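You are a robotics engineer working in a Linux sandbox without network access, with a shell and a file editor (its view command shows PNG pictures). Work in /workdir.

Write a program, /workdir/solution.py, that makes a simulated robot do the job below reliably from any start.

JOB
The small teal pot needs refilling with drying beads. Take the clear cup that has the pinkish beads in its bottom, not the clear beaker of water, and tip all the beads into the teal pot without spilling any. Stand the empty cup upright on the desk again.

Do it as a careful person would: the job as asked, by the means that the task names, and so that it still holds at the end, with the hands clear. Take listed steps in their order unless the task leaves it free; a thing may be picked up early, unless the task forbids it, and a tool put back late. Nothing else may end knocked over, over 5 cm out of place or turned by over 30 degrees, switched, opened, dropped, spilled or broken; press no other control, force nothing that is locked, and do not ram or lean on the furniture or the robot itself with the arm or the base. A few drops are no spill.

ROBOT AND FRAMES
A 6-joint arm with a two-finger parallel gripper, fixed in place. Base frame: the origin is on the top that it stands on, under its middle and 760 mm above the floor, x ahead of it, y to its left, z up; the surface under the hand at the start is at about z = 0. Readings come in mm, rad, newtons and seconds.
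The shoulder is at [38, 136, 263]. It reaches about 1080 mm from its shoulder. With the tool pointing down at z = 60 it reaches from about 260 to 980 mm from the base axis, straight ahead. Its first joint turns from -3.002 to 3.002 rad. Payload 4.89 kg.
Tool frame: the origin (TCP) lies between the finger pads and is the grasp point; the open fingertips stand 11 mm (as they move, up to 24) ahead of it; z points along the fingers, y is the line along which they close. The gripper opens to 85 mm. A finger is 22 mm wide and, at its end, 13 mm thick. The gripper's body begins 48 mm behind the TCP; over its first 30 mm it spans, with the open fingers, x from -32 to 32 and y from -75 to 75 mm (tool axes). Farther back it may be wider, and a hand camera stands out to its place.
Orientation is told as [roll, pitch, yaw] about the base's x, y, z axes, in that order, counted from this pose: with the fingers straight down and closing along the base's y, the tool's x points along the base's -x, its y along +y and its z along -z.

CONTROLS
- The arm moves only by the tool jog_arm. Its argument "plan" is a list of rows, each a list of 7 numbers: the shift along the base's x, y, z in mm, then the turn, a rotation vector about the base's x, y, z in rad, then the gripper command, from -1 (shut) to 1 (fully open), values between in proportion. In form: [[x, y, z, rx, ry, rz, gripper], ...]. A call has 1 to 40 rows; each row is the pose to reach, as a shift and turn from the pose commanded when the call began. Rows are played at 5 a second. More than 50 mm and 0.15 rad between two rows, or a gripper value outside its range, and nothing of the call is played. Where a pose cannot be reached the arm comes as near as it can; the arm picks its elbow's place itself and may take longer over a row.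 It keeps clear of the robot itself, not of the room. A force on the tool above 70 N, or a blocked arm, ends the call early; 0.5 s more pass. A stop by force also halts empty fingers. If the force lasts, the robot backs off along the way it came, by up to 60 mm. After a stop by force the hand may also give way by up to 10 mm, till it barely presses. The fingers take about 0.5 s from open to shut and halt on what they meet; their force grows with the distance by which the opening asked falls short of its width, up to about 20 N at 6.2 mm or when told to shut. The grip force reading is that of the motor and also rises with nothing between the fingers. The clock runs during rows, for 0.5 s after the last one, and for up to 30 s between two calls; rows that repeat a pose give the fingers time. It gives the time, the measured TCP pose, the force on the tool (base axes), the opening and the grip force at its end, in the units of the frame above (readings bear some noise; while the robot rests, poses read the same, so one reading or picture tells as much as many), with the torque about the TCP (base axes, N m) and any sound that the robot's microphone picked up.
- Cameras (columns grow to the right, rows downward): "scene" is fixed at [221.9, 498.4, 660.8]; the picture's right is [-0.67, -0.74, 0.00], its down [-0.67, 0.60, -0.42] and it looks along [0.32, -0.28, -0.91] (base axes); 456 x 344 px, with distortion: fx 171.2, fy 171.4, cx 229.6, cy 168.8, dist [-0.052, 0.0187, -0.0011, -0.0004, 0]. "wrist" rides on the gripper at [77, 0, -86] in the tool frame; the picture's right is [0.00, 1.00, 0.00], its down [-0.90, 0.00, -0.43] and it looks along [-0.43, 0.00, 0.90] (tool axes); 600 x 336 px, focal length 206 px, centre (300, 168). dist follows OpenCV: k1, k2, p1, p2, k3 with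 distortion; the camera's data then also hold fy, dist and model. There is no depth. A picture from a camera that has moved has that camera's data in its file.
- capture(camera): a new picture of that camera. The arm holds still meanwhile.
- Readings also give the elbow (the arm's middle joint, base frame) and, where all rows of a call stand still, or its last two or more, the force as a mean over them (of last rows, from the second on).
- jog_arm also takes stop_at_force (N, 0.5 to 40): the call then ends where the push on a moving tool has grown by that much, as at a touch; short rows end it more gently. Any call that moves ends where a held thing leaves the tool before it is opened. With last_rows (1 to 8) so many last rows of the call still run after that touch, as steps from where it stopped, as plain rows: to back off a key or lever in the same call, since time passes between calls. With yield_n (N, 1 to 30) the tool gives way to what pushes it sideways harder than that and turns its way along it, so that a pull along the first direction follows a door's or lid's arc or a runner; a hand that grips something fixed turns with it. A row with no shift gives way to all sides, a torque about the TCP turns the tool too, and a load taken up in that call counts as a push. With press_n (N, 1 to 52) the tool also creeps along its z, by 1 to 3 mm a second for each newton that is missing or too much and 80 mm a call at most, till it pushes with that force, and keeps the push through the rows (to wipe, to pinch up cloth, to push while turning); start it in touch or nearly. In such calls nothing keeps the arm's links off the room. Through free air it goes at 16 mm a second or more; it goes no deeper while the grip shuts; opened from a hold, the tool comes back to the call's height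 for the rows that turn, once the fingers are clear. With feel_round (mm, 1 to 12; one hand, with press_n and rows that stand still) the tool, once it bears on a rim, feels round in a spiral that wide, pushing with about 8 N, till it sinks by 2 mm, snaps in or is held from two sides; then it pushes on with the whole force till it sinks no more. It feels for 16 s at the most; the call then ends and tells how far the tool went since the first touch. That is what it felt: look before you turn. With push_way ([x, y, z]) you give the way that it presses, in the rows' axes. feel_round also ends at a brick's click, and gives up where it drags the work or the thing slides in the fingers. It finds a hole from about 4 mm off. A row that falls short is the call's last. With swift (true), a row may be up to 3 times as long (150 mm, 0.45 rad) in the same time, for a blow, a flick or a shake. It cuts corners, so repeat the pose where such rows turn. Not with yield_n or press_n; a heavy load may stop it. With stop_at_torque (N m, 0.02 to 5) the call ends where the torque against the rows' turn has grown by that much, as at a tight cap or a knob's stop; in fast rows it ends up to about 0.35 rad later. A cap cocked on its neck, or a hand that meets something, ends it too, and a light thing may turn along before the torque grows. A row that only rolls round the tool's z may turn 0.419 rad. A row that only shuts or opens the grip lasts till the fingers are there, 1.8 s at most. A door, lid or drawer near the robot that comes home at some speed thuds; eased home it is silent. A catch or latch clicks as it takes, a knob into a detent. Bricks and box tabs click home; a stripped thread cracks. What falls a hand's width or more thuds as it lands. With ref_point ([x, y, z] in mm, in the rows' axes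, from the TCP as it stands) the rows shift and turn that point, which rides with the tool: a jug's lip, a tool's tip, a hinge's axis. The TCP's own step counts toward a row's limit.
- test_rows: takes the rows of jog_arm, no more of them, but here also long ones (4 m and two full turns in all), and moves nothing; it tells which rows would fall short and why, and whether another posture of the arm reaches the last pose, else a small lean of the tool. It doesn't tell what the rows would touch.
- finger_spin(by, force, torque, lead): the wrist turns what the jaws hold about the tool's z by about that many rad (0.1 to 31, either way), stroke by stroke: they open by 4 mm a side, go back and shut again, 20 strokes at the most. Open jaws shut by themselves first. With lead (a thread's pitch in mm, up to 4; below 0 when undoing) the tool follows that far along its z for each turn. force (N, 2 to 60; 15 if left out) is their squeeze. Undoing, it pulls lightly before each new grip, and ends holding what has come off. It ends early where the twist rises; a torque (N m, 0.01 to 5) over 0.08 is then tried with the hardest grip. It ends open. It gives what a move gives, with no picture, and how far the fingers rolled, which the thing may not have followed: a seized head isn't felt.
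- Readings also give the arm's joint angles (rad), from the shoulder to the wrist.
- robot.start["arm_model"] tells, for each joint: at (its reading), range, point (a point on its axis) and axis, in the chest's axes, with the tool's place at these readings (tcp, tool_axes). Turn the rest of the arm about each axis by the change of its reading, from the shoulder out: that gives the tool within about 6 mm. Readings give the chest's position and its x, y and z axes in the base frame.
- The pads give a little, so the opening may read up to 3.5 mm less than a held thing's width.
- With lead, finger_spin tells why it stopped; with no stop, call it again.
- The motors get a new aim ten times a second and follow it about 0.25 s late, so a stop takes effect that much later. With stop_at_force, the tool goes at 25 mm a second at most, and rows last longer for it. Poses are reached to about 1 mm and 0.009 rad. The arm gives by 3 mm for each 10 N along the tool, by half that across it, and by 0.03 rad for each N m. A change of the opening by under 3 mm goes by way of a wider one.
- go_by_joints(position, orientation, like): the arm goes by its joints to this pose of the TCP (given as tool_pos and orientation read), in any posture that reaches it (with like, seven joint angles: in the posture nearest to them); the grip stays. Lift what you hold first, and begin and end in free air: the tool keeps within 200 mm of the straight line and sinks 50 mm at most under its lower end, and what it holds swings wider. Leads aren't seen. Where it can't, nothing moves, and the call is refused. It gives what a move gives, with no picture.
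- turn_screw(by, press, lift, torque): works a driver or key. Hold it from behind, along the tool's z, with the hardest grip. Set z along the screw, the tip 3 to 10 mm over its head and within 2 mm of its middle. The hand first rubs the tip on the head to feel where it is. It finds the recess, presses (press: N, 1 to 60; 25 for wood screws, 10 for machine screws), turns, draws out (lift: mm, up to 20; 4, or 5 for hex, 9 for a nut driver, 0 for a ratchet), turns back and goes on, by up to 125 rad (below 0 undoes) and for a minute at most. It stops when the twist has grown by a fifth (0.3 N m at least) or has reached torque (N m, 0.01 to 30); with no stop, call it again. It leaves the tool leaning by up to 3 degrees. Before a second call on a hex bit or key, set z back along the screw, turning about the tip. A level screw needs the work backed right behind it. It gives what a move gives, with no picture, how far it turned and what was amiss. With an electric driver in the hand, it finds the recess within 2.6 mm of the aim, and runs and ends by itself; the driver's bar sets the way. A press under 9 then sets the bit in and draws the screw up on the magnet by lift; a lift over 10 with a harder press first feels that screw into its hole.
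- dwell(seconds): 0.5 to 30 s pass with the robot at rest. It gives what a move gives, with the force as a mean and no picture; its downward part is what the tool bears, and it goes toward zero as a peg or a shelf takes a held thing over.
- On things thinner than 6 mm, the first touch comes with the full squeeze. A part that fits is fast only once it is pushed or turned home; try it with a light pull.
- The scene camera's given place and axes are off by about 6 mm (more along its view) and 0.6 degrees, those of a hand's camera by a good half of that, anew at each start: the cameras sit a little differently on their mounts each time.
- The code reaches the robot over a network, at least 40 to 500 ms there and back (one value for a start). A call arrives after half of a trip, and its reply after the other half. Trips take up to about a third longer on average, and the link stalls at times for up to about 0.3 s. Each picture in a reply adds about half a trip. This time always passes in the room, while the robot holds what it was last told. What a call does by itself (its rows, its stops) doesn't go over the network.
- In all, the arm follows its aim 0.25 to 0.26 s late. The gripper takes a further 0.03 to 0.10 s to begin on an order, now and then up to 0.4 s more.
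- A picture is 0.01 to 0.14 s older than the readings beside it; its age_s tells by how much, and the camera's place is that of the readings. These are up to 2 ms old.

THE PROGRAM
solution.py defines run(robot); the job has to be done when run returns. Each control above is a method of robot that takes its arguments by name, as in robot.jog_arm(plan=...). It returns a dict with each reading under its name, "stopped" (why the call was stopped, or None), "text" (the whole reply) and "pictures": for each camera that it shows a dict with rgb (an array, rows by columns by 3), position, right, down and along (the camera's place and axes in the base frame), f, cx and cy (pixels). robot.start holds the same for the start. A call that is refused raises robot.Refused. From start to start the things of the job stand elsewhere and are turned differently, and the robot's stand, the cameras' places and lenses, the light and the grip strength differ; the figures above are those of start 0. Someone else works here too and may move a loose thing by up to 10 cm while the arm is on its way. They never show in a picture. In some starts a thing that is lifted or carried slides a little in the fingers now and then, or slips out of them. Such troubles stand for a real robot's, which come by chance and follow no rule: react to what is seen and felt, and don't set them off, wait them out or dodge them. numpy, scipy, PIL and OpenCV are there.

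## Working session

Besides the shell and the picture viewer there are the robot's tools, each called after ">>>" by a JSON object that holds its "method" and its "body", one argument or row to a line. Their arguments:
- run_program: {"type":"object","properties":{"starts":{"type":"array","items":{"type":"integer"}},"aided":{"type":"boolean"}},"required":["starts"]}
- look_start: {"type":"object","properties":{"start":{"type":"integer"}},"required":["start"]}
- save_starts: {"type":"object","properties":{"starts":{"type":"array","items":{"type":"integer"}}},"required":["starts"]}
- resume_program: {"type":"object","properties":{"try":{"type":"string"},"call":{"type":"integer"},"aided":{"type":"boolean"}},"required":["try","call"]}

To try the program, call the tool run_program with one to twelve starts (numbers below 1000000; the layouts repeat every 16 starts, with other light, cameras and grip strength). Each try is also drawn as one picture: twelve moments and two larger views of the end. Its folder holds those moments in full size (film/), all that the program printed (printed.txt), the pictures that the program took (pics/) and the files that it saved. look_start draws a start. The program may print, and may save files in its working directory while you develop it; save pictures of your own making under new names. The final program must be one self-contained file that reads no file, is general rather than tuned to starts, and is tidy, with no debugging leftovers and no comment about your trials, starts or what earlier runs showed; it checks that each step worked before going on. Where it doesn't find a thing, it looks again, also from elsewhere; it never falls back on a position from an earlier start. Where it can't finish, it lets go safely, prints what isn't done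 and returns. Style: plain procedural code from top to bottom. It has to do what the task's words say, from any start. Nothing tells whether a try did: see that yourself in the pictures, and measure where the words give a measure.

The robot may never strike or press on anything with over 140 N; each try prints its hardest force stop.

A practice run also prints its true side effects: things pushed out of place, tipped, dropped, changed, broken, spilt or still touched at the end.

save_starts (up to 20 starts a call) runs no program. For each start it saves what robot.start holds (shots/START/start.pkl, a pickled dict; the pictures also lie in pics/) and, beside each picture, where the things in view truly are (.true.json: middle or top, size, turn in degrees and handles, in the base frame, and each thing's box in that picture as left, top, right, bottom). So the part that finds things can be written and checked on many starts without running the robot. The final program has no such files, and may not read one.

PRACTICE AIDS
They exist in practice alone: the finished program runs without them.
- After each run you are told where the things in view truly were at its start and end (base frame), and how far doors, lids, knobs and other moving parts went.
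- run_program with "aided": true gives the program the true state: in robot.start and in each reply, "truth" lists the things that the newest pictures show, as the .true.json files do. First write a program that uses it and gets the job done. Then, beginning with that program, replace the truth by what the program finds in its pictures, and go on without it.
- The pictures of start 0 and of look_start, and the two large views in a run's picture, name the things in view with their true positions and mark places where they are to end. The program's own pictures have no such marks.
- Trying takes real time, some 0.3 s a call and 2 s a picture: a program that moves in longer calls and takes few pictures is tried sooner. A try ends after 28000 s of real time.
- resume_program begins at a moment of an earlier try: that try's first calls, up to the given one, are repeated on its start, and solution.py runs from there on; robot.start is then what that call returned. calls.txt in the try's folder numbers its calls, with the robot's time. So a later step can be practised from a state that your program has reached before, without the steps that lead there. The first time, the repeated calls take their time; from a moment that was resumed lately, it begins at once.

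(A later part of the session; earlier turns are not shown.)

```bash
cd /workdir && cat src/45_find* src/50_map*
```

```text
# ---------------------------------------------------------------- finding the cup and the pot

AROUND = level(np.arange(60) * np.pi / 30)
RIM_LINE, RIM_HALF = 33.2, 1.5      # the radius and half the thickness of the cup's white rim
BEAD_LEVEL = 10.0
BOTTOM = np.array([(x, y, 0) for x in range(-24, 25) for y in range(-24, 25) if np.hypot(x, y) < 24])


def edge_width(view, point, least):
    """How far beside an edge to sample, in mm."""
    return max(least, 1.7 * np.linalg.norm(point - view.eye) / view.focal)


def seen_mean(values, free):
    """The mean over the unhidden samples, shrunk where fewer than two thirds are."""
    return (values * free).sum(-1) / np.maximum(free.sum(-1), free.shape[-1] * 2 / 3)


def rim_score(view, centres, spokes=AROUND):
    """How well a bright ring of the cup's size shows about these rim centres: 1 at best."""
    width = edge_width(view, centres.reshape(-1, 3).mean(0), 2.6)
    inner, ring, outer = (project(view, centres[..., None, :] + (RIM_LINE + k * width) * spokes) for k in (-1, 0, 1))
    bright = sample(view.grey, ring)
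    steps = [(bright - side) / (bright + side + 0.05) for side in (sample(view.grey, inner), sample(view.grey, outer))]
    values = 0.7 * np.tanh(steps[0] / 0.07) + 0.3 * np.tanh(np.maximum(steps[1], -0.01) / 0.07)
    return seen_mean(values, sample(view.free, ring))


def pot_score(view, centres):
    """How well the teal outline of a pot shows about these rim centres: 1 at best."""
    width = edge_width(view, centres.reshape(-1, 3).mean(0), 2.0)
    shrink = 1 - POT_HEIGHT / view.eye[2]
    towards_foot = ((1 - shrink) * (view.eye - centres) * [1, 1, 0])[..., None, :]
    on_foot = (towards_foot * AROUND).sum(-1, keepdims=True) + shrink * POT_FOOT > POT_RIM
    outline = centres[..., None, :] + np.where(on_foot, towards_foot + shrink * POT_FOOT * AROUND, POT_RIM * AROUND)
    inner, outer = (project(view, outline + k * width * AROUND) for k in (-1, 1))
    return seen_mean(sample(view.teal, inner) - sample(view.teal, outer),
                     sample(view.free, inner) * sample(view.free, outer))


VESSELS = {"cup": (rim_score, CUP_HEIGHT), "pot": (pot_score, POT_HEIGHT)}


def locate(view, name, guess, span):
    """The vessel's place within span of the guess as this view shows it, and how well it shows."""
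    score, height = VESSELS[name]
    best = np.r_[guess[:2], height]
    coarse = edge_width(view, best, 2.5) * 0.6
    for reach, step in ((span, coarse), (coarse, 0.3)):
        offsets = np.arange(-int(reach / step), int(reach / step) + 1) * step
        centres = best + grid(offsets, offsets, [0.0])
        scores = score(view, centres)
        best = centres[np.argmax(scores)]
    return best[:2], float(scores.max())


def shown_share(view, name, place):
    """The part of the vessel's rim that the view shows."""
    return float(sample(view.free, project(view, np.r_[place[:2], VESSELS[name][1]] + POT_RIM * AROUND)).mean())


def bead_share(view, name, place):
    """The part of a vessel's bottom seen through its mouth that has the beads' colour, and how much of it shows."""
    spots = np.r_[place[:2], BEAD_LEVEL] + BOTTOM
    pixels = project(view, spots)
    at_mouth = np.linalg.norm(on_plane(view, pixels, VESSELS[name][1])[:, :2] - place[:2], axis=1)
    shown = sample(view.free, pixels) * (at_mouth < RIM_LINE - 3)
    return float((sample(view.orange, pixels) * shown).sum() / max(shown.sum(), 1)), float(shown.mean())


def search(views, name):
    """The place of the cup with the beads or of the teal pot on which the views agree best, or None."""
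    colour, height, areas = ("orange", BEAD_LEVEL, (120, 3000)) if name == "cup" else ("teal", 45.0, (1500, 9000))
    guesses = []
    for view in views:
        patches = cv2.morphologyEx((getattr(view, colour) * view.free > 0.4).astype(np.uint8), cv2.MORPH_CLOSE,
                                   np.ones((3, 3), np.uint8))
        _, _, stats, middles = cv2.connectedComponentsWithStats(patches)
        for area, guess in zip(stats[1:, 4], on_plane(view, middles[1:], height)):
            scale = (guess - view.eye) @ view.frame[2] / view.focal
            if areas[0] < area * scale ** 2 < areas[1] and np.linalg.norm(guess - SHOULDER) < 1100:
                place, score = locate(view, name, guess, 22.0)
                if score > 0.4 and (name == "pot" or bead_share(view, name, place)[0] > 0.2):
                    guesses.append(place)
    best, most = None, 0.0
    for guess in guesses:
        if best is None or np.linalg.norm(guess - best) > 6:
            scores = [locate(view, name, guess, 10.0)[1] for view in views if shown_share(view, name, guess) > 0.55]
            support = sum(scores) - 0.36 * len(scores)
            if support > most:
                best, most = guess, support
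    return best


def search_near(room, view, name):
    """The likeliest place of a vessel, full or empty, on the free desk round its noted place; and how well it shows."""
    score, height = VESSELS[name]
    other = room.pot if name == "cup" else room.cup
    offsets = np.arange(-130.0, 131.0, 2.0)
    centres = np.r_[getattr(room, name), height] + grid(offsets, offsets, [0.0])
    free = (room_gap(room, centres * [1, 1, 0] + 50 * UP) > 22) & (np.linalg.norm(centres[:, :2] - other, axis=1) > 55)
    centres = centres[free | (np.arange(len(centres)) == len(centres) // 2)]
    return locate(view, name, centres[np.argmax(score(view, centres))], 3.0)


def fallen_score(view, poses):
    """How well the bluish outline of the cup on its side shows, for rows of (x, y, its mouth's heading): 1 at best."""
    middle = np.insert(poses[:, None, :2], 2, LYING_HEIGHT, axis=-1)
    axis = facing(poses[:, None, 2], -LYING_RISE)[..., 2]
    across = unit(np.cross(axis, view.eye - middle))
    ends, sides = np.linspace(0.3, np.pi - 0.3, 7), np.linspace(-0.85, 0.85, 8)
    along = np.c_[np.r_[np.ones(7), -np.ones(7), sides, sides]]
    angle = np.c_[np.r_[ends, ends, np.zeros(8), np.full(8, np.pi)]]
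    faces_away = np.sign(CUP_HEIGHT / 2 - along * ((view.eye - middle) * axis).sum(-1, keepdims=True))
    spokes = np.cos(angle) * across + np.sin(angle) * faces_away * np.cross(across, axis)
    radius = (CUP_RIM + CUP_FOOT + along * (CUP_RIM - CUP_FOOT)) / 2
    inner, outer = (project(view, middle + along * (CUP_HEIGHT / 2 + k) * axis + (radius + k) * spokes) for k in (-3, 3))
    return seen_mean(np.tanh((sample(view.bluish, inner) - sample(view.bluish, outer)) / 0.1),
                     sample(view.free, inner) * sample(view.free, outer))


def search_fallen(room, views):
    """The cup on its side on the free desk round its noted place, as (x, y, its mouth's heading); or None."""
    offsets = np.arange(-220.0, 221.0, 4.0)
    spots = np.r_[room.cup, LYING_HEIGHT] + grid(offsets, offsets, [0.0])
    tints = np.median([sample(view.bluish * view.free, project(view, spots)) for view in views], 0)
    free = (room_gap(room, spots) > 18) & (np.linalg.norm(spots[:, :2] - room.pot, axis=1) > 50)
    spots = spots[free & (tints > 0.04) & (tints < 0.5)]
    poses = (spots[:, None] * [1, 1, 0] + grid([0.0], [0.0], np.arange(0, 2 * np.pi, 0.17))).reshape(-1, 3)
    if len(poses) == 0:
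        return None
    poses = poses[np.argsort(-sum(fallen_score(view, poses) for view in views))[:12]]
    poses = (poses[:, None] + grid(np.arange(-3, 4), np.arange(-3, 4), np.arange(-4, 5)) * [1, 1, 0.03]).reshape(-1, 3)
    scores = np.array([fallen_score(view, poses) for view in views])
    best = np.argmax(scores.sum(0))
    return poses[best] if np.sort(scores[:, best])[-2] > 0.55 else None


def find_hold(view, hold):
    """The cup's pose in the fingers as its rim shows it, starting from the last known one; and how well it shows."""
    view = changed(view, eye=(view.eye - view.tool[0]) @ view.tool[1], frame=view.frame @ view.tool[1])
    white = view.rgb.min(2)
    last = np.r_[rim_of(hold), np.arcsin(-hold[1][2, 2])]

    def outline(fits):
        """For rows of (rim's centre, fingers' slope): the rim's pixels, and the outward step of 1 mm at each."""
        ring = fits[..., None, :3] + RIM_LINE * AROUND @ facing(0.0, fits[..., 3])
        pixels = project(view, ring)
        along = unit(np.roll(pixels, 1, -2) - np.roll(pixels, -1, -2) + 1e-9)
        return pixels, along[..., ::-1] * [1, -1] * (view.focal / ((ring - view.eye) @ view.frame[2]))[..., None]

    def score(fits):
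        pixels, outward = outline(fits)
        inner, ring, outer = (sample(white, pixels + k * outward) for k in (-3.2, 0, 3.2))
        steps = [np.tanh((ring - side) / (ring + side + 0.05) / 0.07) for side in (inner, outer)]
        return (0.7 * steps[0] + 0.3 * np.maximum(steps[1], 0)).mean(-1)

    steps = np.arange(-24, 25, 1.5)
    changes = grid(steps, [0], steps, np.radians(np.arange(-30, 31, 3)))
    fit = last + changes[np.argmax(score(last + changes) - np.abs(changes) @ [0.002, 0, 0.002, 0.1])]

    # Refine on the rim's two edges, spoke by spoke.
    for _ in range(6):
        pixels, outward = outline(fit)
        marks = []
        for side in (-1, 1):
            across = side * RIM_HALF + np.arange(-2.0, 2.01, 0.1)
            profiles = sample(white, pixels + across[:, None, None] * outward)
            fall = side * (profiles[:-10] - profiles[10:])
            good = fall.max(0) > 0.08
            marks.append((side, good, (pixels + across[5 + fall.argmax(0), None] * outward)[good]))

        def misfit(trial):
            pixels, outward = outline(trial)
            gaps = [((at - pixels[good]) * outward[good]).sum(1) / (outward[good] ** 2).sum(1) - side * RIM_HALF
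                    for side, good, at in marks]
            return np.r_[np.concatenate(gaps) / 0.3, (trial - last) / [8, 3, 8, 0.15]]

        fit = optimize.least_squares(misfit, fit, loss="cauchy", x_scale=[1, 1, 1, 0.02]).x
    axes = facing(0.0, fit[3]).T
    return (fit[:3] - CUP_HEIGHT * axes[:, 2], axes), float(score(fit))


def find_wall(views):
    """The wall as (normal, offset), from the desk's edge that has grey-green and no floor behind it; or None."""
    edges = []
    for view in views:
        down, right = np.gradient(np.log(cv2.GaussianBlur(view.grey, (0, 0), 1.3) + 0.03))
        rows, columns = np.nonzero(np.hypot(down, right) * view.free > 0.015)
        pixels = np.column_stack([columns, rows]).astype(float)
        tangents = np.column_stack([down[rows, columns], -right[rows, columns]])
        at = on_plane(view, pixels, 0.0)
        darker = unit(np.cross(UP, on_plane(view, pixels + tangents, 0.0) - at) + 1e-9)
        before, behind = np.split(project(view, at[:, None] + darker[:, None] * np.c_[[-24, -12, 14, 35, 70, 120]]),
                                  [2], axis=1)
        on_desk = (sample(view.grey * (1 - view.wall), before) > 0.25).all(1) & (np.linalg.norm(at, axis=1) < 1200)
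        backing = (sample(view.wall, behind).mean(1) > 0.7) - 3.0 * (sample(view.floor, behind).mean(1) > 0.7)
        weights = backing * np.minimum(np.linalg.norm(tangents, axis=1), 0.05)
        edges.append(np.column_stack([at, darker, weights])[on_desk & (backing != 0)])
    at, darker, weights = np.split(np.concatenate(edges), [3, 6], axis=1)
    best, most = None, 0.0
    for normal in level(np.radians(np.arange(0, 360, 0.5))):
        votes = np.histogram(at @ normal, np.arange(300, 1200), weights=weights[:, 0] * (darker @ normal > 0.97))[0]
        votes = ndimage.gaussian_filter1d(np.maximum(votes, 0), 4.0) + ndimage.gaussian_filter1d(np.minimum(votes, 0), 12.0)
        if votes.max() > most:
            best, most = (normal, 300.5 + np.argmax(votes)), votes.max()
    if best is None:
        return None
    on_it = at[(np.abs(at @ best[0] - best[1]) < 8) & (darker @ best[0] > 0.97)]
    return best if len(np.unique(np.rint(on_it @ np.cross(best[0], UP) / 10))) >= 18 else None


def calibrate(views, places):
    """Correct the camera's mount so that all views agree on the vessels; give the mount and the vessels' places."""
    names = list(places)
    sightings = []
    for view in views:
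        for index, name in enumerate(names):
            if shown_share(view, name, places[name]) > 0.85:
                place, score = locate(view, name, places[name], 11.0)
                if score > 0.4:
                    sightings.append((view, index, project(view, np.r_[place, VESSELS[name][1]])))

    def misfit(unknowns):
        errors = [unknowns[:3] / 6.0, unknowns[3:6] / 0.01]
        for view, index, pixel in sightings:
            view.eye, view.frame = camera_pose(view, unknowns[:6])
            point = np.r_[unknowns[6 + 2 * index:8 + 2 * index], VESSELS[names[index]][1]]
            errors.append((project(view, point) - pixel) / 0.6)
        return np.concatenate(errors)

    first = np.r_[np.zeros(6), np.concatenate([places[name][:2] for name in names])]
    scale = np.r_[1, 1, 1, 0.003, 0.003, 0.003, np.ones(2 * len(names))]
    fit = optimize.least_squares(misfit, first, loss="cauchy", x_scale=scale).x
    for view in views:
        view.eye, view.frame = camera_pose(view, fit[:6])
    return fit[:6], {name: fit[6 + 2 * index:8 + 2 * index] for index, name in enumerate(names)}



# ---------------------------------------------------------------- mapping what else stands on the desk

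SWEEP_STEP = CELL / 2
FLAT_THING = 20.0
SWEEP_HEIGHTS = np.arange(0.0, TALLEST_THING + 1, 5.0)


def detail(view):
    """The picture's fine detail, evened out in strength, and where it is of use."""
    shade = np.log(view.rgb.mean(2) + 0.06)
    fine = cv2.GaussianBlur(shade, (0, 0), 0.9) - cv2.GaussianBlur(shade, (0, 0), 2.4)
    free = cv2.erode(view.free, np.ones((7, 7), np.uint8))
    return np.dstack([free * fine / np.sqrt(cv2.GaussianBlur(fine ** 2, (0, 0), 3.0) + 0.012 ** 2), free])


def agreement(views, corner, shape):
    """For each height and place, how well the views' detail agrees there and how many views show it."""
    details = [detail(view) for view in views]
    scores, counts = [], []
    for height in SWEEP_HEIGHTS:
        laid = np.array([from_above(view, image, corner, shape, SWEEP_STEP, height) for view, image in zip(views, details)])
        count = laid[..., 1].sum(0)
        alike = cv2.GaussianBlur(laid[..., 0].sum(0) ** 2 - (laid[..., 0] ** 2).sum(0), (0, 0), 1.6)
        scores.append(alike / np.maximum(cv2.GaussianBlur(count * (count - 1), (0, 0), 1.6), 12))
        counts.append(count)
    return np.array(scores), np.array(counts)


def surface_votes(views, scores, corner):
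    """For each height and place, the number of views whose line of sight finds its best agreement there."""
    votes = np.zeros(scores.shape, np.float32)
    for view in views:
        pixels = 2.0 * np.argwhere(view.free[::2, ::2] > 0)[:, ::-1]
        directions = rays(view, pixels)
        slant = (directions[:, :2] / np.minimum(directions[:, 2:], -1e-3)).astype(np.float32)
        best, cells = np.zeros(len(pixels), np.float32), np.zeros((len(pixels), 3), int)
        for layer, height in enumerate(SWEEP_HEIGHTS):
            at = (view.eye[:2] - corner[:2] + slant * (height - view.eye[2])) / SWEEP_STEP
            score = sample(scores[layer], at[:, ::-1])
            better = score > best
            best[better], cells[better, 0], cells[better, 1:] = score[better], layer, np.rint(at[better])
        hit = np.zeros(scores.shape, bool)
        hit[tuple(np.clip(cells[best > 0.2], 0, np.array(scores.shape) - 1).T)] = True
        votes += ndimage.maximum_filter(hit, (3, 3, 3))
    return votes


def footprints(views, masks, corner, shape):
    """Where on the desk's level most views show something of their masks."""
    laid = sum(from_above(view, np.dstack([mask * view.free, view.free]), corner, shape, SWEEP_STEP, 0.0)
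               for view, mask in zip(views, masks))
    return ndimage.binary_opening(laid[..., 0] > 0.7 * laid[..., 1], iterations=3)


def height_map(views, corner, shape):
    """The height of what stands on each cell of the desk, from where the views agree. Unseen cells count as full."""
    shape = 2 * shape[0], 2 * shape[1]
    scores, counts = agreement(views, corner, shape)
    solid = (scores > 0.25) & (surface_votes(views, scores, corner) >= np.maximum(3, 0.55 * counts))
    parts, _ = ndimage.label(solid)
    solid &= (np.bincount(parts.ravel()) >= 150)[parts]
    heights = (solid * SWEEP_HEIGHTS[:, None, None]).max(0)
    # Black things show little detail: their footprints take the height of the parts that do show.
    dark = footprints(views, [view.rgb.max(2) < 0.36 for view in views], corner, shape)
    dark = ndimage.binary_dilation(dark, iterations=2)
    for step in range(26):
        neighbours = ndimage.generate_binary_structure(2, 1 + step % 2)
        heights = np.maximum(heights, dark * ndimage.grey_dilation(heights * dark * (heights > 60), footprint=neighbours))
    # Plain flat things show only by their colour.
    coloured = footprints(views, [view.rgb.min(2) < 0.6 * view.rgb.max(2) for view in views], corner, shape)
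    heights = np.maximum(heights, FLAT_THING * (dark | coloured))
    for height in SWEEP_HEIGHTS[2:]:
        heights = np.maximum(heights, height * ndimage.binary_fill_holes(heights >= height))
    heights[(counts[-4] < 3) & (ndimage.maximum_filter(heights, 13) > 105)] = TALLEST_THING
    heights[counts[len(counts) // 3] < 4] = TALLEST_THING
    return heights[::2, ::2]
```

```bash
cd /workdir && cat src/60_move* src/70_look*
```

```text
# ---------------------------------------------------------------- moving

NO_ROUTE = "no clear route"


def tool_pose(reading):
    axes = Rotation.from_euler("xyz", reading["orientation"]).as_matrix() @ FINGERS_DOWN
    return np.array(reading["tool_pos"], float), axes


def joints_of(reading):
    return np.delete(np.array(reading["joint angles"], float), 2)


def angle_between(a, b):
    return Rotation.from_matrix(b @ np.swapaxes(a, -1, -2)).magnitude()


def play(job, places, axes, **options):
    """Play tool poses as rows, in as many calls as it takes; tell why the arm stopped early, or None."""
    done = 0
    while done < len(places):
        shifts = places[done:done + 40] - job.aim[0]
        turns = Rotation.from_matrix(axes[done:done + 40] @ job.aim[1].T).as_rotvec()
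        too_far = np.flatnonzero(np.linalg.norm(turns, axis=1) > 2.2)
        count = max(1, too_far[0]) if len(too_far) else len(shifts)
        rows = np.column_stack([shifts, turns, np.full(len(shifts), job.grip)])[:count]
        job.reading = job.robot.jog_arm(plan=rows.tolist(), **options)
        done += count
        job.aim = places[done - 1], axes[done - 1]
        place, facing_now = tool_pose(job.reading)
        astray = np.linalg.norm(place - job.aim[0]) > 10 or angle_between(facing_now, job.aim[1]) > 0.06
        problem = job.reading["stopped"] or ("the arm fell short of its aim" if astray else None)
        if problem is not None:
            job.aim = place, facing_now
            job.reading = job.robot.dwell(seconds=0.8)
        if job.hold is not None and job.reading["grip_width"] < GRIP_WIDTH - 16:
            raise Slipped
        if problem is not None:
            return problem
    return None


def glide(job, places, axes, speed, spin, rest=1, **options):
    """Move along closely spaced poses, starting and ending gently; speed and spin are the most for one row."""
    places, axes = np.vstack([job.aim[0], places]), np.concatenate([job.aim[1][None], axes])
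    turns = Rotation.from_matrix(axes[1:] @ np.swapaxes(axes[:-1], 1, 2)).as_rotvec()
    steps = np.maximum(np.linalg.norm(np.diff(places, axis=0), axis=1) / speed, np.linalg.norm(turns, axis=1) / spin)
    along = np.r_[0, np.cumsum(steps + 1e-6)]
    count = int(along[-1]) + 3
    pace = np.minimum(1, np.minimum(np.arange(1, count + 1), np.arange(count, 0, -1)) / 3)
    at = np.r_[np.cumsum(pace) / pace.sum(), np.ones(rest)] * along[-1]
    index = np.clip(np.searchsorted(along, at) - 1, 0, len(steps) - 1)
    share = ((at - along[index]) / np.diff(along)[index])[:, None]
    return play(job, places[index] + share * (places[index + 1] - places[index]),
                Rotation.from_rotvec(share * turns[index]).as_matrix() @ axes[index], **options)


def glide_to(job, place, axes, speed=15.0, **options):
    return glide(job, place[None], axes[None], speed, 0.06, **options)


def expect(problem):
    """Give up if a move in free air did not end where it should."""
    if problem is not None:
        raise GiveUp(f"a move could not be made ({problem})")


def travel(job, goal, room=None):
    """Go to the goal's joint angles by a clear route; tell what stopped the arm, or None."""
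    if swing(joints_of(job.reading), goal) < 0.06:
        return None
    path = find_route(room or job.room, joints_of(job.reading), goal, tool_balls(job.hold), job.hold)
    if path is None:
        return NO_ROUTE
    places, axes, _ = chain(path[1:])
    return glide(job, places, axes, *((32.0, 0.11) if job.hold is None else (22.0, 0.09)))


def rise(job):
    """Lift the hand straight up as far as there is room, by 60 mm at most."""
    places = job.aim[0] + np.c_[10:70:10] * UP
    clear = clearance(changed(job.room, cup=None), joints_for(places, job.aim[1]), tool_balls(job.hold)) > 0
    if clear[0]:
        glide_to(job, places[np.logical_and.accumulate(clear)][-1], job.aim[1])


def set_grip(job, grip):
    """Open or shut the fingers where the hand is."""
    job.grip = grip
    job.reading = job.robot.jog_arm(plan=[[0.0] * 6 + [grip]] * 4)


# ---------------------------------------------------------------- looking round

RING_RADIUS, RING_HEIGHT, RING_STEP = 395.0, 315.0, 0.4
WORK_REACH = 400.0          # the desk is mapped this far round the cup and the pot


def look(job):
    """Take a picture with the wrist camera."""
    picture = job.robot.capture(camera="wrist")["pictures"]["wrist"]
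    job.views.append(make_view(picture, job.reading, job.mount, job.hold))
    return job.views[-1]


def look_round(job):
    """Swing the hand round close to the robot, over the tallest things, till the wall and a vessel have been seen."""
    azimuths = azimuth_of(job.aim[0]) + np.arange(-48, 49) * RING_STEP / 8
    radii = RING_RADIUS + np.arange(0, 300, 12.0)
    places = np.r_[SHOULDER[:2], RING_HEIGHT] + radii[:, None, None] * level(azimuths)
    clear = clearance(job.room, joints_for(places, FINGERS_DOWN), hand_balls(85.0)) > 12
    ring = places[clear.argmax(0), np.arange(len(azimuths))]
    stops = [k for k in range(0, len(azimuths), 8) if clear[:3, k].any() and abs(azimuths[k]) < 2.0]
    here, middle = 48, azimuths[48]
    if clear[:, here].any():
        expect(glide_to(job, ring[here], FINGERS_DOWN, speed=30.0))
    while stops:
        stop = min(stops, key=lambda k: abs(azimuths[k] - middle) + 0.5 * abs(azimuths[k] - azimuths[here]))
        stops.remove(stop)
        if stop != here:
            arc = ring[here:stop + 1] if stop > here else ring[stop:here + 1][::-1]
            expect(glide(job, arc, np.array([FINGERS_DOWN] * len(arc)), 30.0, 0.1))
            here = stop
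        look(job)
        found = [place for place in (search(job.views, name) for name in VESSELS) if place is not None]
        middle = np.mean([azimuth_of(place) for place in found]) - 0.2 if found else azimuths[48] + 0.8
        if found and all(abs(azimuths[k] - middle) > 1.5 * RING_STEP for k in stops):
            wall = find_wall(job.views)
            if wall is not None and all(place @ wall[0][:2] < wall[1] for place in found):
                return wall, found[0]
    raise GiveUp("I saw no desk with the cup or the pot on it")


def spots_round(job, places, reach, heights):
    """Points over the desk round these places, and weights that fall off at about that reach."""
    steps = np.arange(-1.5 * reach, 1.5 * reach + np.ptp(places, axis=0).max(), 45.0)
    points = grid(*(low + steps for low in np.min(places, 0)), heights)
    weights = np.exp(-(np.linalg.norm(points[:, None, :2] - places, axis=-1).min(1) / reach) ** 4)
    keep = (weights > 0.02) & (points @ job.room.wall[0] < job.room.wall[1])
    return points[keep], weights[keep]


def choose_viewpoints(job, targets, weights, count, earlier, steep=0.35, heights=(390, 570)):
    """Clear postures that show the weighted targets from many sides, adding to the earlier views.

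    Only lines of sight that fall by more than steep for each unit of their length count.
    """
    view, chance = job.views[-1], np.random.default_rng(len(job.views))
    eye_in_tool, frame_in_tool = (view.eye - view.tool[0]) @ view.tool[1], view.frame @ view.tool[1]
    eyes = targets[chance.choice(len(targets), 6000, p=weights / weights.sum())]
    eyes = eyes + chance.normal(0, 25 if steep > 0.95 else 70, (6000, 3))
    eyes[:, 2] = chance.uniform(*heights, 6000)
    headings, share = chance.uniform(-np.pi, np.pi, 6000), chance.random(6000)
    if job.hold is None:
        axes = facing(headings, 0.7 + 0.83 * share)
    else:
        axes = turn(level(headings + np.pi / 2), 0.6 * share) @ turn(UP, headings) @ job.hold[1].T
    joints = joints_for(eyes - axes @ eye_in_tool, axes)
    easy = (strain(joints) == 0) & (joints[:, 1] > -0.5) & (np.abs(joints[:, 4] - np.pi / 2) < 1.0)
    usable = np.flatnonzero(easy & (clearance(job.room, joints, tool_balls(job.hold)) > 19))[:900]
    cameras = [changed(view, eye=eyes[i], frame=frame_in_tool @ axes[i].T) for i in usable]
    sights = unit(targets - eyes[usable, None])
    shown = np.array([sample(view.past_hand, project(camera, targets)) for camera in cameras])
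    shown = shown.reshape(sights.shape[:2]) * (-sights[..., 2] > steep)
    worth = shown * weights * (-sights[..., 2] - 0.3) * (1 - 0.012 * swing(joints[usable], joints_of(job.reading)))[:, None]
    novelty, times = np.ones_like(worth), np.zeros(len(targets))

    def count_in(eye, seen):
        apart = np.linalg.norm(sights - unit(targets - eye), axis=-1)
        np.minimum(novelty, np.where(seen > 0.5, apart / 0.35, 1), out=novelty)
        np.add(times, seen, out=times)

    for old in earlier:
        count_in(old.eye, sample(old.free, project(old, targets)) * (unit(old.eye - targets)[:, 2] > steep))
    chosen = []
    while len(chosen) < min(count, len(usable)):
        best = int(np.argmax((worth * novelty) @ 0.72 ** times))
        count_in(eyes[usable[best]], shown[best])
        chosen.append(joints[usable[best]])
    return chosen


def visit(job, goals):
    """Take a picture in each of these postures that can be reached, the nearest first; give the views."""
    views = []
    while goals:
        problem = travel(job, goals.pop(int(np.argmin(swing(np.array(goals), joints_of(job.reading))))))
        if problem != NO_ROUTE:
            expect(problem)
            views.append(look(job))
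    return views


def seek(job, name, near, views):
    """Find a vessel in these views, or else by looking down on the desk ever farther round a place."""
    views = list(views)
    for reach in np.arange(130.0, 500.0, 30.0):
        place = search(views, name)
        if place is not None:
            return place
        spots = spots_round(job, [near[:2]], reach, [0.0])
        views += visit(job, choose_viewpoints(job, *spots, 1, views, steep=0.9 if name == "cup" else 0.6))
    raise GiveUp(f"I could not find the {name}")


def in_place(room, name, view, needs):
    """Whether the view agrees with a vessel's noted place. One that shows less of its rim than needs does."""
    noted = getattr(room, name)
    if shown_share(view, name, noted) < needs:
        return True
    place, score = locate(view, name, noted, 8.0)
    return score > 0.42 and np.linalg.norm(place - noted) < 5


def confirm(job, name, view, needs=0.0):
    """Tell whether a vessel still stands in its noted place; if it does not show there, find it anew."""
    noted = getattr(job.room, name)
    if not in_place(job.room, name, view, needs):
        note_vessel(job.room, name, seek(job, name, noted, [view]))
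    return np.linalg.norm(getattr(job.room, name) - noted) < 5


def survey(job):
    """Find the wall, the cup and the pot, correct the camera's mount, and map what stands round them."""
    room = job.room
    room.wall, near = look_round(job)
    places = {name: seek(job, name, near, job.views) for name in VESSELS}
    both = np.array(list(places.values()))
    visit(job, choose_viewpoints(job, *spots_round(job, both, 290.0, [0.0, 110.0, 270.0]), 14, job.views))
    job.mount, places = calibrate(job.views, places)
    room.wall = find_wall(job.views) or room.wall
    room.corner = np.r_[both.min(0) - WORK_REACH, 0.0]
    room.heights = height_map(job.views, room.corner, ((np.ptp(both, axis=0) + 2 * WORK_REACH) / CELL).astype(int))
    for name, place in places.items():
        note_vessel(room, name, place)
```

```bash
cd /workdir && cat src/80_job*; cat dev/x6.py dev/x8.py
```

```text
# ---------------------------------------------------------------- the steps of the job

MOVED_BY = 100.0        # how far someone else may have moved a thing


def hover_over_cup(job):
    """Bring the open hand above the cup, following it if it has been moved; give the grasp."""
    for _ in range(6):
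        grasp = plan_grasp(job.room)
        if grasp is None:
            raise GiveUp("there is no room to take the cup and pour from it")
        shifts = np.array([up * UP - back * level(grasp.heading) - away * job.room.wall[0]
                           for away in (0, 30, 60) for up in (110, 70) for back in (50, 0)])
        high = roomy_near(job.room, None, *chain(grasp.above)[:2], shifts, grasp.above)
        for goal in [grasp.above] if high is None else [high, grasp.above]:
            expect(travel(job, goal))
            view = look(job)
            if not confirm(job, "pot", view, 0.8) & confirm(job, "cup", view):
                break
        else:
            expect(travel(job, grasp.above))
            return grasp
    raise GiveUp("the cup does not stay in its place")


def check_hold(job, view):
    """Tell whether the cup still sits in the fingers as it did; if it has slid, note how it sits now."""
    hold, score = find_hold(view, job.hold)
    shift = np.linalg.norm(rim_of(hold) - rim_of(job.hold))
    if score > 0.55 and (shift > 3.5 or angle_between(hold[1], job.hold[1]) > 0.16):
        job.hold = hold
        return False
    return True


def back_out(job, places):
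    """Open the fingers and take the hand away through these places."""
    job.hold = None
    set_grip(job, OPEN)
    expect(glide(job, places, np.array([job.aim[1]] * len(places)), 10.0, 0.06))


def take(job, places, axes, hold):
    """Move the open hand through these places, grip the cup and lift it; if that fails, go back and tell so."""
    if glide(job, places, np.array([axes] * len(places)), 5.0, 0.03, stop_at_force=10.0) is not None:
        back_out(job, places[:1])
        return False
    set_grip(job, SHUT)
    if abs(job.reading["grip_width"] - GRIP_WIDTH) > 5:
        back_out(job, places[::-1])
        return False
    job.hold, job.room.cup = hold, None
    expect(glide_to(job, places[-1] + LIFT * UP, axes, speed=12.0))
    check_hold(job, look(job))
    return True


def pick_up(job):
    """Take the standing cup and lift it."""
    for _ in range(3):
        grasp = hover_over_cup(job)
        job.stand = job.room.cup
        if take(job, *approach(job.stand, grasp.hold, grasp.heading), grasp.hold):
            return
    raise GiveUp("I could not get hold of the cup")


def pick_up_fallen(job):
    """Find the cup on its side, take it and lift it."""
    for reach in (130.0, 170.0, 210.0):
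        spots = spots_round(job, [job.room.cup], reach, [LYING_HEIGHT])
        views = visit(job, choose_viewpoints(job, *spots, 4, [], 0.7, (250, 250 + reach)))
        fallen = search_fallen(job.room, views) if len(views) > 1 else None
        way = None if fallen is None else plan_righting(job.room, fallen, joints_of(job.reading))
        if way is not None:
            expect(travel(job, way.above, changed(job.room, cup=None)))
            if fallen_score(look(job), fallen[None])[0] > 0.3 and take(job, way.places, way.axes, way.hold):
                return
    raise GiveUp("the cup does not stand upright and I cannot take it up")


def hover_by_pot(job, pour):
    """Carry the cup towards the pot, high enough to clear it even if it has been moved; tell whether it went."""
    wary = changed(job.room, pot_doubt=MOVED_BY)
    shifts = np.array([up * UP - away * job.room.wall[0] for away in (20, 60, 130) for up in (20, 55)])
    hover = roomy_near(wary, job.hold, *pour_pose(job.room.pot, job.hold, *pour.way, TILT_HOVER), shifts, pour.ready)
    problem = NO_ROUTE if hover is None else travel(job, hover, wary)
    if problem != NO_ROUTE:
        expect(problem)
    return problem is None


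def nothing_moved(job, needs):
    """Look whether the cup sits in the fingers and the pot stands as noted; note them anew if not."""
    view = look(job)
    return check_hold(job, view) & confirm(job, "pot", view, needs)


def tip(job, pour, start, end, spin, rest=1):
    """Tip the cup about its lip from one tilt to another."""
    expect(glide(job, *pour_pose(job.room.pot, pour.hold, *pour.way, np.linspace(start, end, 30)), 12.0, spin, rest))


def pour_out(job):
    """Carry the cup to the pot and let the beads run out slowly, unless there is no way to pour as the cup is held.

    The plan is made anew whenever the cup has slid or the pot has been moved before the beads run.
    """
    for _ in range(10):
        pour = plan_pour(job.room, job.hold, joints_of(job.reading))
        if pour is None:
            return
        far = np.linalg.norm(chain(pour.ready)[0] - job.aim[0]) > 90
        if far and hover_by_pot(job, pour) and not nothing_moved(job, 0.5):
            continue
        expect(travel(job, pour.ready))
        if not nothing_moved(job, 0.0):
            continue
        expect(travel(job, pour.ready))
        tip(job, pour, TILT_READY, TILT_LAST_LOOK, 0.05)
        view = look(job)
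        if check_hold(job, view) and in_place(job.room, "pot", view, 0.5):
            tip(job, pour, TILT_LAST_LOOK, TILT_FLOW, 0.04, rest=0)
            tip(job, pour, TILT_FLOW, TILT_FULL, 0.014, rest=8)
            tip(job, pour, TILT_FULL, TILT_READY, 0.07)
            return
        tip(job, pour, TILT_LAST_LOOK, TILT_READY, 0.05)
        note_vessel(job.room, "pot", seek(job, "pot", job.room.pot, [look(job)]))
    raise GiveUp("the cup or the pot does not stay in its place")


def put_down(job):
    """Stand the cup upright on the desk and take the hand away."""
    for _ in range(6):
        way = plan_release(job.room, job.hold, joints_of(job.reading), job.stand)
        if way is None:
            raise GiveUp("there is no room to stand the cup")
        expect(travel(job, way.lifted))
        if check_hold(job, look(job)):
            break
    else:
        raise GiveUp("the cup does not stay still in the fingers")
    places, axes = approach(way.cup, way.hold, way.heading)
    expect(glide_to(job, places[-1] + 18 * UP, axes, speed=12.0))
    if glide_to(job, places[-1] - 14 * UP, axes, speed=2.0, stop_at_force=3.0) is None:
        raise GiveUp("the cup did not meet the desk")
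    job.room.cup = way.cup
    back_out(job, places[::-1] - places[-1] + job.aim[0])


def beads_in(job, name):
    """Look straight down into a vessel; give the share of its bottom that beads cover, or None if it is not seen."""
    for top in (300, 380, 340, 460):
        spots = np.concatenate([np.r_[getattr(job.room, name), height] + 30 * AROUND[::5] for height in (0, CUP_HEIGHT)])
        for view in visit(job, choose_viewpoints(job, spots, np.ones(len(spots)), 1, [], 0.96, (top - 70, top))):
            place, score = search_near(job.room, view, name)
            if score > 0.42:
                setattr(job.room, name, place)
                share, shown = bead_share(view, name, place)
                if shown > 0.9 and score > 0.7:
                    return share
    return None


def recover(job):
    """After the cup has left the fingers: open the hand and rise, taking the cup to be somewhere below."""
    job.hold, job.room.cup = None, job.aim[0][:2]
    set_grip(job, OPEN)
    rise(job)


def let_go(job):
    """Stand a held cup on the desk if that can be done, and lift the hand clear."""
    try:
        if job.hold is not None:
            put_down(job)
        rise(job)
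    except (GiveUp, Slipped, job.robot.Refused) as reason:
        print(f"The cup could not be put back: {reason}.")


def run(robot):
    job = SimpleNamespace(robot=robot, reading=robot.start, aim=tool_pose(robot.start), grip=OPEN, hold=None,
                          mount=np.zeros(6))
    job.room = SimpleNamespace(field=None, wall=None, cup=None, pot=None, pot_doubt=0.0)
    job.views = [make_view(robot.start["pictures"]["wrist"], robot.start, job.mount)]
    try:
        survey(job)
        job.stand, left = job.room.cup, 1.0
        for _ in range(6):
            try:
                if left is None:
                    pick_up_fallen(job)
                else:
                    pick_up(job)
                    pour_out(job)
                put_down(job)
            except Slipped:
                recover(job)
            left = beads_in(job, "cup")
            if left is not None and left < 0.008:
                break
        else:
            raise GiveUp("the cup does not stand empty on the desk")
        if (beads_in(job, "pot") or 0) < 0.2:
            raise GiveUp("I do not see the beads in the pot")
        print("The beads are in the pot and the empty cup stands upright.")
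    except (GiveUp, robot.Refused) as reason:
        let_go(job)
        print(f"Not done: {reason}.")


# ---- development wrapper
import pickle, time as _time, sys as _sys
_jogs=[];_log=[];_trace=[];_job=[]
def _note(*a): _trace.append(' '.join(str(np.round(x,2).tolist()) if isinstance(x,(np.ndarray,float,np.floating)) else str(x) for x in a))
class _Spy:
    def __init__(s,r): s.r=r;s.start=r.start;s.Refused=r.Refused;s.last=r.start;_log.append(('start',r.start))
    def capture(s,**k):
        c=s.r.capture(**k);f=_sys._getframe(2).f_code.co_name;_log.append((f,{**s.last,**c}))
        T={t['name'][-3:]:np.array(t['centre']).round().tolist()+[t.get('tilt')] for t in c.get('truth',[]) if 'desiccant' in t['name']}
        _note('  pic',len(_log)-1,f,T);return c
    def jog_arm(s,**k):
        s.last=r=s.r.jog_arm(**k)
        _jogs.append({a:b for a,b in r.items() if a!='pictures'}|{'plan':k['plan'],'pic':len(_log)})
        _note('  jog',len(k['plan']),r['time_s'],np.round(r['tool_pos']),'w',r['grip_width'],'f',np.array(r['ft_force']),r['stopped'] or '',[ (a,b) for a,b in r.items() if 'press' in a or 'leant' in a or 'reach' in a or 'sound' in a] or '');return r
    def __getattr__(s,n): return getattr(s.r,n)
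def _wrap(name,show):
    f=globals()[name]
    def g(*a,**k):
        t=_time.process_time();r=f(*a,**k);_note(name,f'[{_time.process_time()-t:.0f}s]',*show(a,r));return r
    globals()[name]=g
_D=np.degrees
_wrap('plan_grasp',lambda a,r:[None] if r is None else ['slope',_D(np.arcsin(-r.hold[1][2,2])),'head',_D(r.heading),'gap',r.gap])
_wrap('plan_release',lambda a,r:[None] if r is None else ['head',_D(r.heading),'slope',_D(np.arcsin(-r.hold[1][2,2])),'gap',r.gap])
_wrap('plan_pour',lambda a,r:[None] if r is None else ['dir,side',_D(r.way[:2]),'extra',r.way[2],'gap',r.gap])
_wrap('find_hold',lambda a,r:[r[0][0]+85*r[0][1][:,2],'slope',_D(np.arcsin(-r[0][1][2,2])),'score',r[1]])
_wrap('confirm',lambda a,r:[a[1],r,getattr(a[0].room,a[1])])
_wrap('in_place',lambda a,r:[a[1],r])
_wrap('search_near',lambda a,r:[a[2],*r])
_wrap('search_fallen',lambda a,r:[r,'False'])
_wrap('plan_righting',lambda a,r:[None] if r is None else ['slope',_D(np.arcsin(-r.hold[1][2,2])),'score',r.score])
_wrap('seek',lambda a,r:[a[1],r])
_wrap('beads_in',lambda a,r:[a[1],r])
_wrap('survey',lambda a,r:[_job.append(a[0]),a[0].room.cup,a[0].room.pot,a[0].room.wall[0],a[0].room.wall[1],len(a[0].views)])
_run=run
def run(robot):
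    spy=_Spy(robot)
    try: _run(spy)
    finally:
        for k,v in spy.last.items():
            if 'press' in k or 'leant' in k: print(k,v)
        open('trace.txt','w').write('\n'.join(_trace)+'\n')
        pickle.dump(_log,open('log.pkl','wb'));pickle.dump(_jogs,open('jogs.pkl','wb'))
        if _job: pickle.dump({k:v for k,v in vars(_job[0].room).items() if k!='field'}|{'mount':_job[0].mount},open('room.pkl','wb'))


# ---- development only: drop the emptied cup on the way back, then take pictures of it
_pd=put_down;_dropped=[]
def put_down(job):
    if _dropped: return _pd(job)
    _dropped.append(1)
    way=plan_release(job.room,job.hold,joints_of(job.reading),job.stand)
    path=find_route(job.room,joints_of(job.reading),way.lifted,tool_balls(job.hold),job.hold)
    P,A,_=chain(path);lean=np.arccos(np.clip((A@job.hold[1])[:,2,2],-1,1))
    ok=np.flatnonzero((np.linalg.norm(P[:,:2]-job.room.pot,axis=1)>100)&(np.linalg.norm(P[:,:2]-job.stand,axis=1)<70))
    k=ok[0] if len(ok) else len(P)-1
    glide(job,P[1:k+1],A[1:k+1],22,.09)
    glide_to(job,P[k],turn(job.aim[1][:,1],-(1.1-lean[k]))@job.aim[1])
    job.hold=None;set_grip(job,OPEN);job.robot.dwell(seconds=2);raise Slipped
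if 'search_fallen' not in globals():
  def beads_in(job,name):
    visit(job,choose_viewpoints(job,*spots_round(job,[job.room.cup],130.,[30.]),5,[],.6,(230,340)))
```

```bash
cd /workdir; ls runs | tail -20; for s in 49 55; do echo == $s; tail -40 runs/020_start$s/trace.txt | cut -c1-200; done
```

```text
016_start43
016_start44
016_start45
017_start32
017_start35
017_start37
017_start46
018_start32
018_start35
018_start37
018_start46
019_start49
019_start52
019_start55
019_start60
020_start49
020_start50
020_start52
020_start55
020_start60
== 49
  jog 5 199.2 [98.0, 437.0, 241.0] w 85.1 f [-0.3, -0.5, 0.5]  
  pic 27 visit {'cup': [154.0, 338.0, 31.0, 87], 'pot': [288.0, 357.0, 30.0, 0]}
search_near [1s] cup [107.18, 257.56] 0.35
  jog 6 203.3 [76.0, 433.0, 310.0] w 85.1 f [0.1, 0.3, -0.5]  
  pic 28 visit {'cup': [154.0, 338.0, 31.0, 87], 'pot': [288.0, 357.0, 30.0, 0]}
search_near [1s] cup [114.11, 260.63] 0.36
beads_in [4s] cup None
  jog 11 208.3 [140.0, 424.0, 269.0] w 85.1 f [0.0, 0.0, -0.2]  
  pic 29 visit {'cup': [154.0, 338.0, 31.0, 87], 'pot': [288.0, 357.0, 30.0, 0]}
  jog 12 212.5 [113.0, 520.0, 226.0] w 85.1 f [-0.5, -0.1, 0.4]  
  pic 30 visit {'cup': [154.0, 338.0, 31.0, 87], 'pot': [288.0, 357.0, 30.0, 0]}
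  jog 12 216.9 [9.0, 350.0, 254.0] w 85.1 f [0.5, 0.8, -1.1]  
  pic 31 visit {'cup': [154.0, 338.0, 31.0, 87], 'pot': [288.0, 357.0, 30.0, 0]}
  jog 11 221.1 [214.0, 411.0, 285.0] w 85.1 f [0.2, -0.3, -0.4]  
  pic 32 visit {'cup': [154.0, 338.0, 31.0, 87], 'pot': [288.0, 357.0, 30.0, 0]}
search_fallen [1s] [154.18, 338.86, 5.24] False
plan_righting [0s] None
  jog 12 226.7 [246.0, 360.0, 323.0] w 85.1 f [0.8, 1.2, -0.6]  
  pic 33 visit {'cup': [154.0, 338.0, 31.0, 87], 'pot': [288.0, 357.0, 30.0, 0]}
  jog 8 230.3 [106.0, 380.0, 314.0] w 85.1 f [0.0, 0.7, 0.4]  
  pic 34 visit {'cup': [154.0, 338.0, 31.0, 87], 'pot': [288.0, 357.0, 30.0, 0]}
  jog 8 233.9 [154.0, 506.0, 261.0] w 85.1 f [0.1, 0.1, -0.2]  
  pic 35 visit {'cup': [154.0, 338.0, 31.0, 87], 'pot': [288.0, 357.0, 30.0, 0]}
  jog 10 237.7 [17.0, 452.0, 259.0] w 85.1 f [0.0, -0.3, -0.1]  
  pic 36 visit {'cup': [154.0, 338.0, 31.0, 87], 'pot': [288.0, 357.0, 30.0, 0]}
search_fallen [1s] [154.18, 338.86, 5.24] False
plan_righting [0s] None
  jog 7 242.4 [-62.0, 395.0, 324.0] w 85.1 f [0.1, 0.2, -0.5]  
  pic 37 visit {'cup': [154.0, 338.0, 31.0, 87], 'pot': [288.0, 357.0, 30.0, 0]}
  jog 9 246.1 [103.0, 399.0, 350.0] w 85.1 f [-0.1, -0.8, 0.3]  
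  pic 38 visit {'cup': [154.0, 338.0, 31.0, 87], 'pot': [288.0, 357.0, 30.0, 0]}
  jog 19 251.9 [161.0, 456.0, 341.0] w 85.1 f [-0.3, -0.2, 0.1]  
  pic 39 visit {'cup': [154.0, 338.0, 31.0, 87], 'pot': [288.0, 357.0, 30.0, 0]}
  jog 21 258.1 [244.0, 408.0, 320.0] w 85.1 f [-1.3, 0.0, -0.9]  
  jog 20 263.0 [316.0, 356.0, 317.0] w 85.1 f [-0.2, -0.6, 1.0]  
  jog 6 265.2 [329.0, 346.0, 317.0] w 85.1 f [0.2, -0.2, -1.1]  
  pic 40 visit {'cup': [154.0, 338.0, 31.0, 87], 'pot': [288.0, 357.0, 30.0, 0]}
search_fallen [1s] [154.18, 337.86, 5.24] False
plan_righting [0s] None
  jog 7 269.5 [329.0, 345.0, 368.0] w 85.1 f [-0.6, 0.9, 0.5]  
== 55
  jog 5 183.8 [218.0, 468.0, 230.0] w 85.5 f [0.0, -0.1, -0.3]  
  pic 27 visit {'cup': [165.0, 537.0, 31.0, 87], 'pot': [252.0, 352.0, 30.0, 0]}
search_near [1s] cup [231.86, 400.93] 0.35
  jog 5 186.7 [203.0, 478.0, 286.0] w 85.5 f [-0.4, -0.6, 0.9]  
  pic 28 visit {'cup': [165.0, 537.0, 31.0, 87], 'pot': [252.0, 352.0, 30.0, 0]}
search_near [0s] cup [218.86, 405.93] 0.31
beads_in [4s] cup None
  jog 7 190.1 [129.0, 471.0, 276.0] w 85.5 f [0.3, 0.2, 0.7]  
  pic 29 visit {'cup': [165.0, 537.0, 31.0, 87], 'pot': [252.0, 352.0, 30.0, 0]}
  jog 8 192.9 [224.0, 422.0, 264.0] w 85.5 f [0.2, -0.3, 0.2]  
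  pic 30 visit {'cup': [165.0, 537.0, 31.0, 87], 'pot': [252.0, 352.0, 30.0, 0]}
  jog 7 195.5 [343.0, 403.0, 255.0] w 85.5 f [-0.4, -0.8, -0.2]  
  pic 31 visit {'cup': [165.0, 537.0, 31.0, 87], 'pot': [252.0, 352.0, 30.0, 0]}
  jog 14 199.5 [210.0, 530.0, 246.0] w 85.5 f [-0.4, -0.7, 0.3]  
  pic 32 visit {'cup': [165.0, 537.0, 31.0, 87], 'pot': [252.0, 352.0, 30.0, 0]}
search_fallen [1s] [166.16, 535.93, 2.07] False
plan_righting [0s] None
  jog 8 203.3 [201.0, 504.0, 296.0] w 85.5 f [-0.3, 0.6, 0.2]  
  pic 33 visit {'cup': [165.0, 537.0, 31.0, 87], 'pot': [252.0, 352.0, 30.0, 0]}
  jog 9 206.3 [274.0, 412.0, 259.0] w 85.5 f [0.2, 0.0, 0.3]  
  pic 34 visit {'cup': [165.0, 537.0, 31.0, 87], 'pot': [252.0, 352.0, 30.0, 0]}
  jog 23 212.2 [115.0, 541.0, 292.0] w 85.5 f [-0.2, 1.0, -0.9]  
  pic 35 visit {'cup': [165.0, 537.0, 31.0, 87], 'pot': [252.0, 352.0, 30.0, 0]}
  jog 10 215.4 [178.0, 453.0, 298.0] w 85.5 f [0.9, -1.0, 0.1]  
  pic 36 visit {'cup': [165.0, 537.0, 31.0, 87], 'pot': [252.0, 352.0, 30.0, 0]}
search_fallen [1s] [165.16, 536.93, 2.07] False
plan_righting [0s] None
  jog 7 219.1 [138.0, 432.0, 302.0] w 85.5 f [0.5, -0.1, 1.0]  
  pic 37 visit {'cup': [165.0, 537.0, 31.0, 87], 'pot': [252.0, 352.0, 30.0, 0]}
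  jog 12 222.9 [-16.0, 538.0, 316.0] w 85.5 f [-0.8, 0.0, -0.6]  
  pic 38 visit {'cup': [165.0, 537.0, 31.0, 87], 'pot': [252.0, 352.0, 30.0, 0]}
  jog 14 226.9 [124.0, 517.0, 339.0] w 85.5 f [-1.5, 0.3, 0.2]  
  pic 39 visit {'cup': [165.0, 537.0, 31.0, 87], 'pot': [252.0, 352.0, 30.0, 0]}
  jog 23 233.0 [190.0, 409.0, 340.0] w 85.5 f [0.0, -0.1, 0.6]  
  jog 20 237.7 [265.0, 379.0, 334.0] w 85.5 f [-0.3, -0.7, 0.4]  
  jog 5 239.4 [277.0, 374.0, 336.0] w 85.5 f [0.3, -0.1, 0.7]  
  pic 40 visit {'cup': [165.0, 537.0, 31.0, 87], 'pot': [252.0, 352.0, 30.0, 0]}
search_fallen [1s] [166.16, 535.93, 2.07] False
plan_righting [0s] None
  jog 7 242.9 [276.0, 374.0, 386.0] w 85.5 f [-0.6, -0.9, 1.1]  
```

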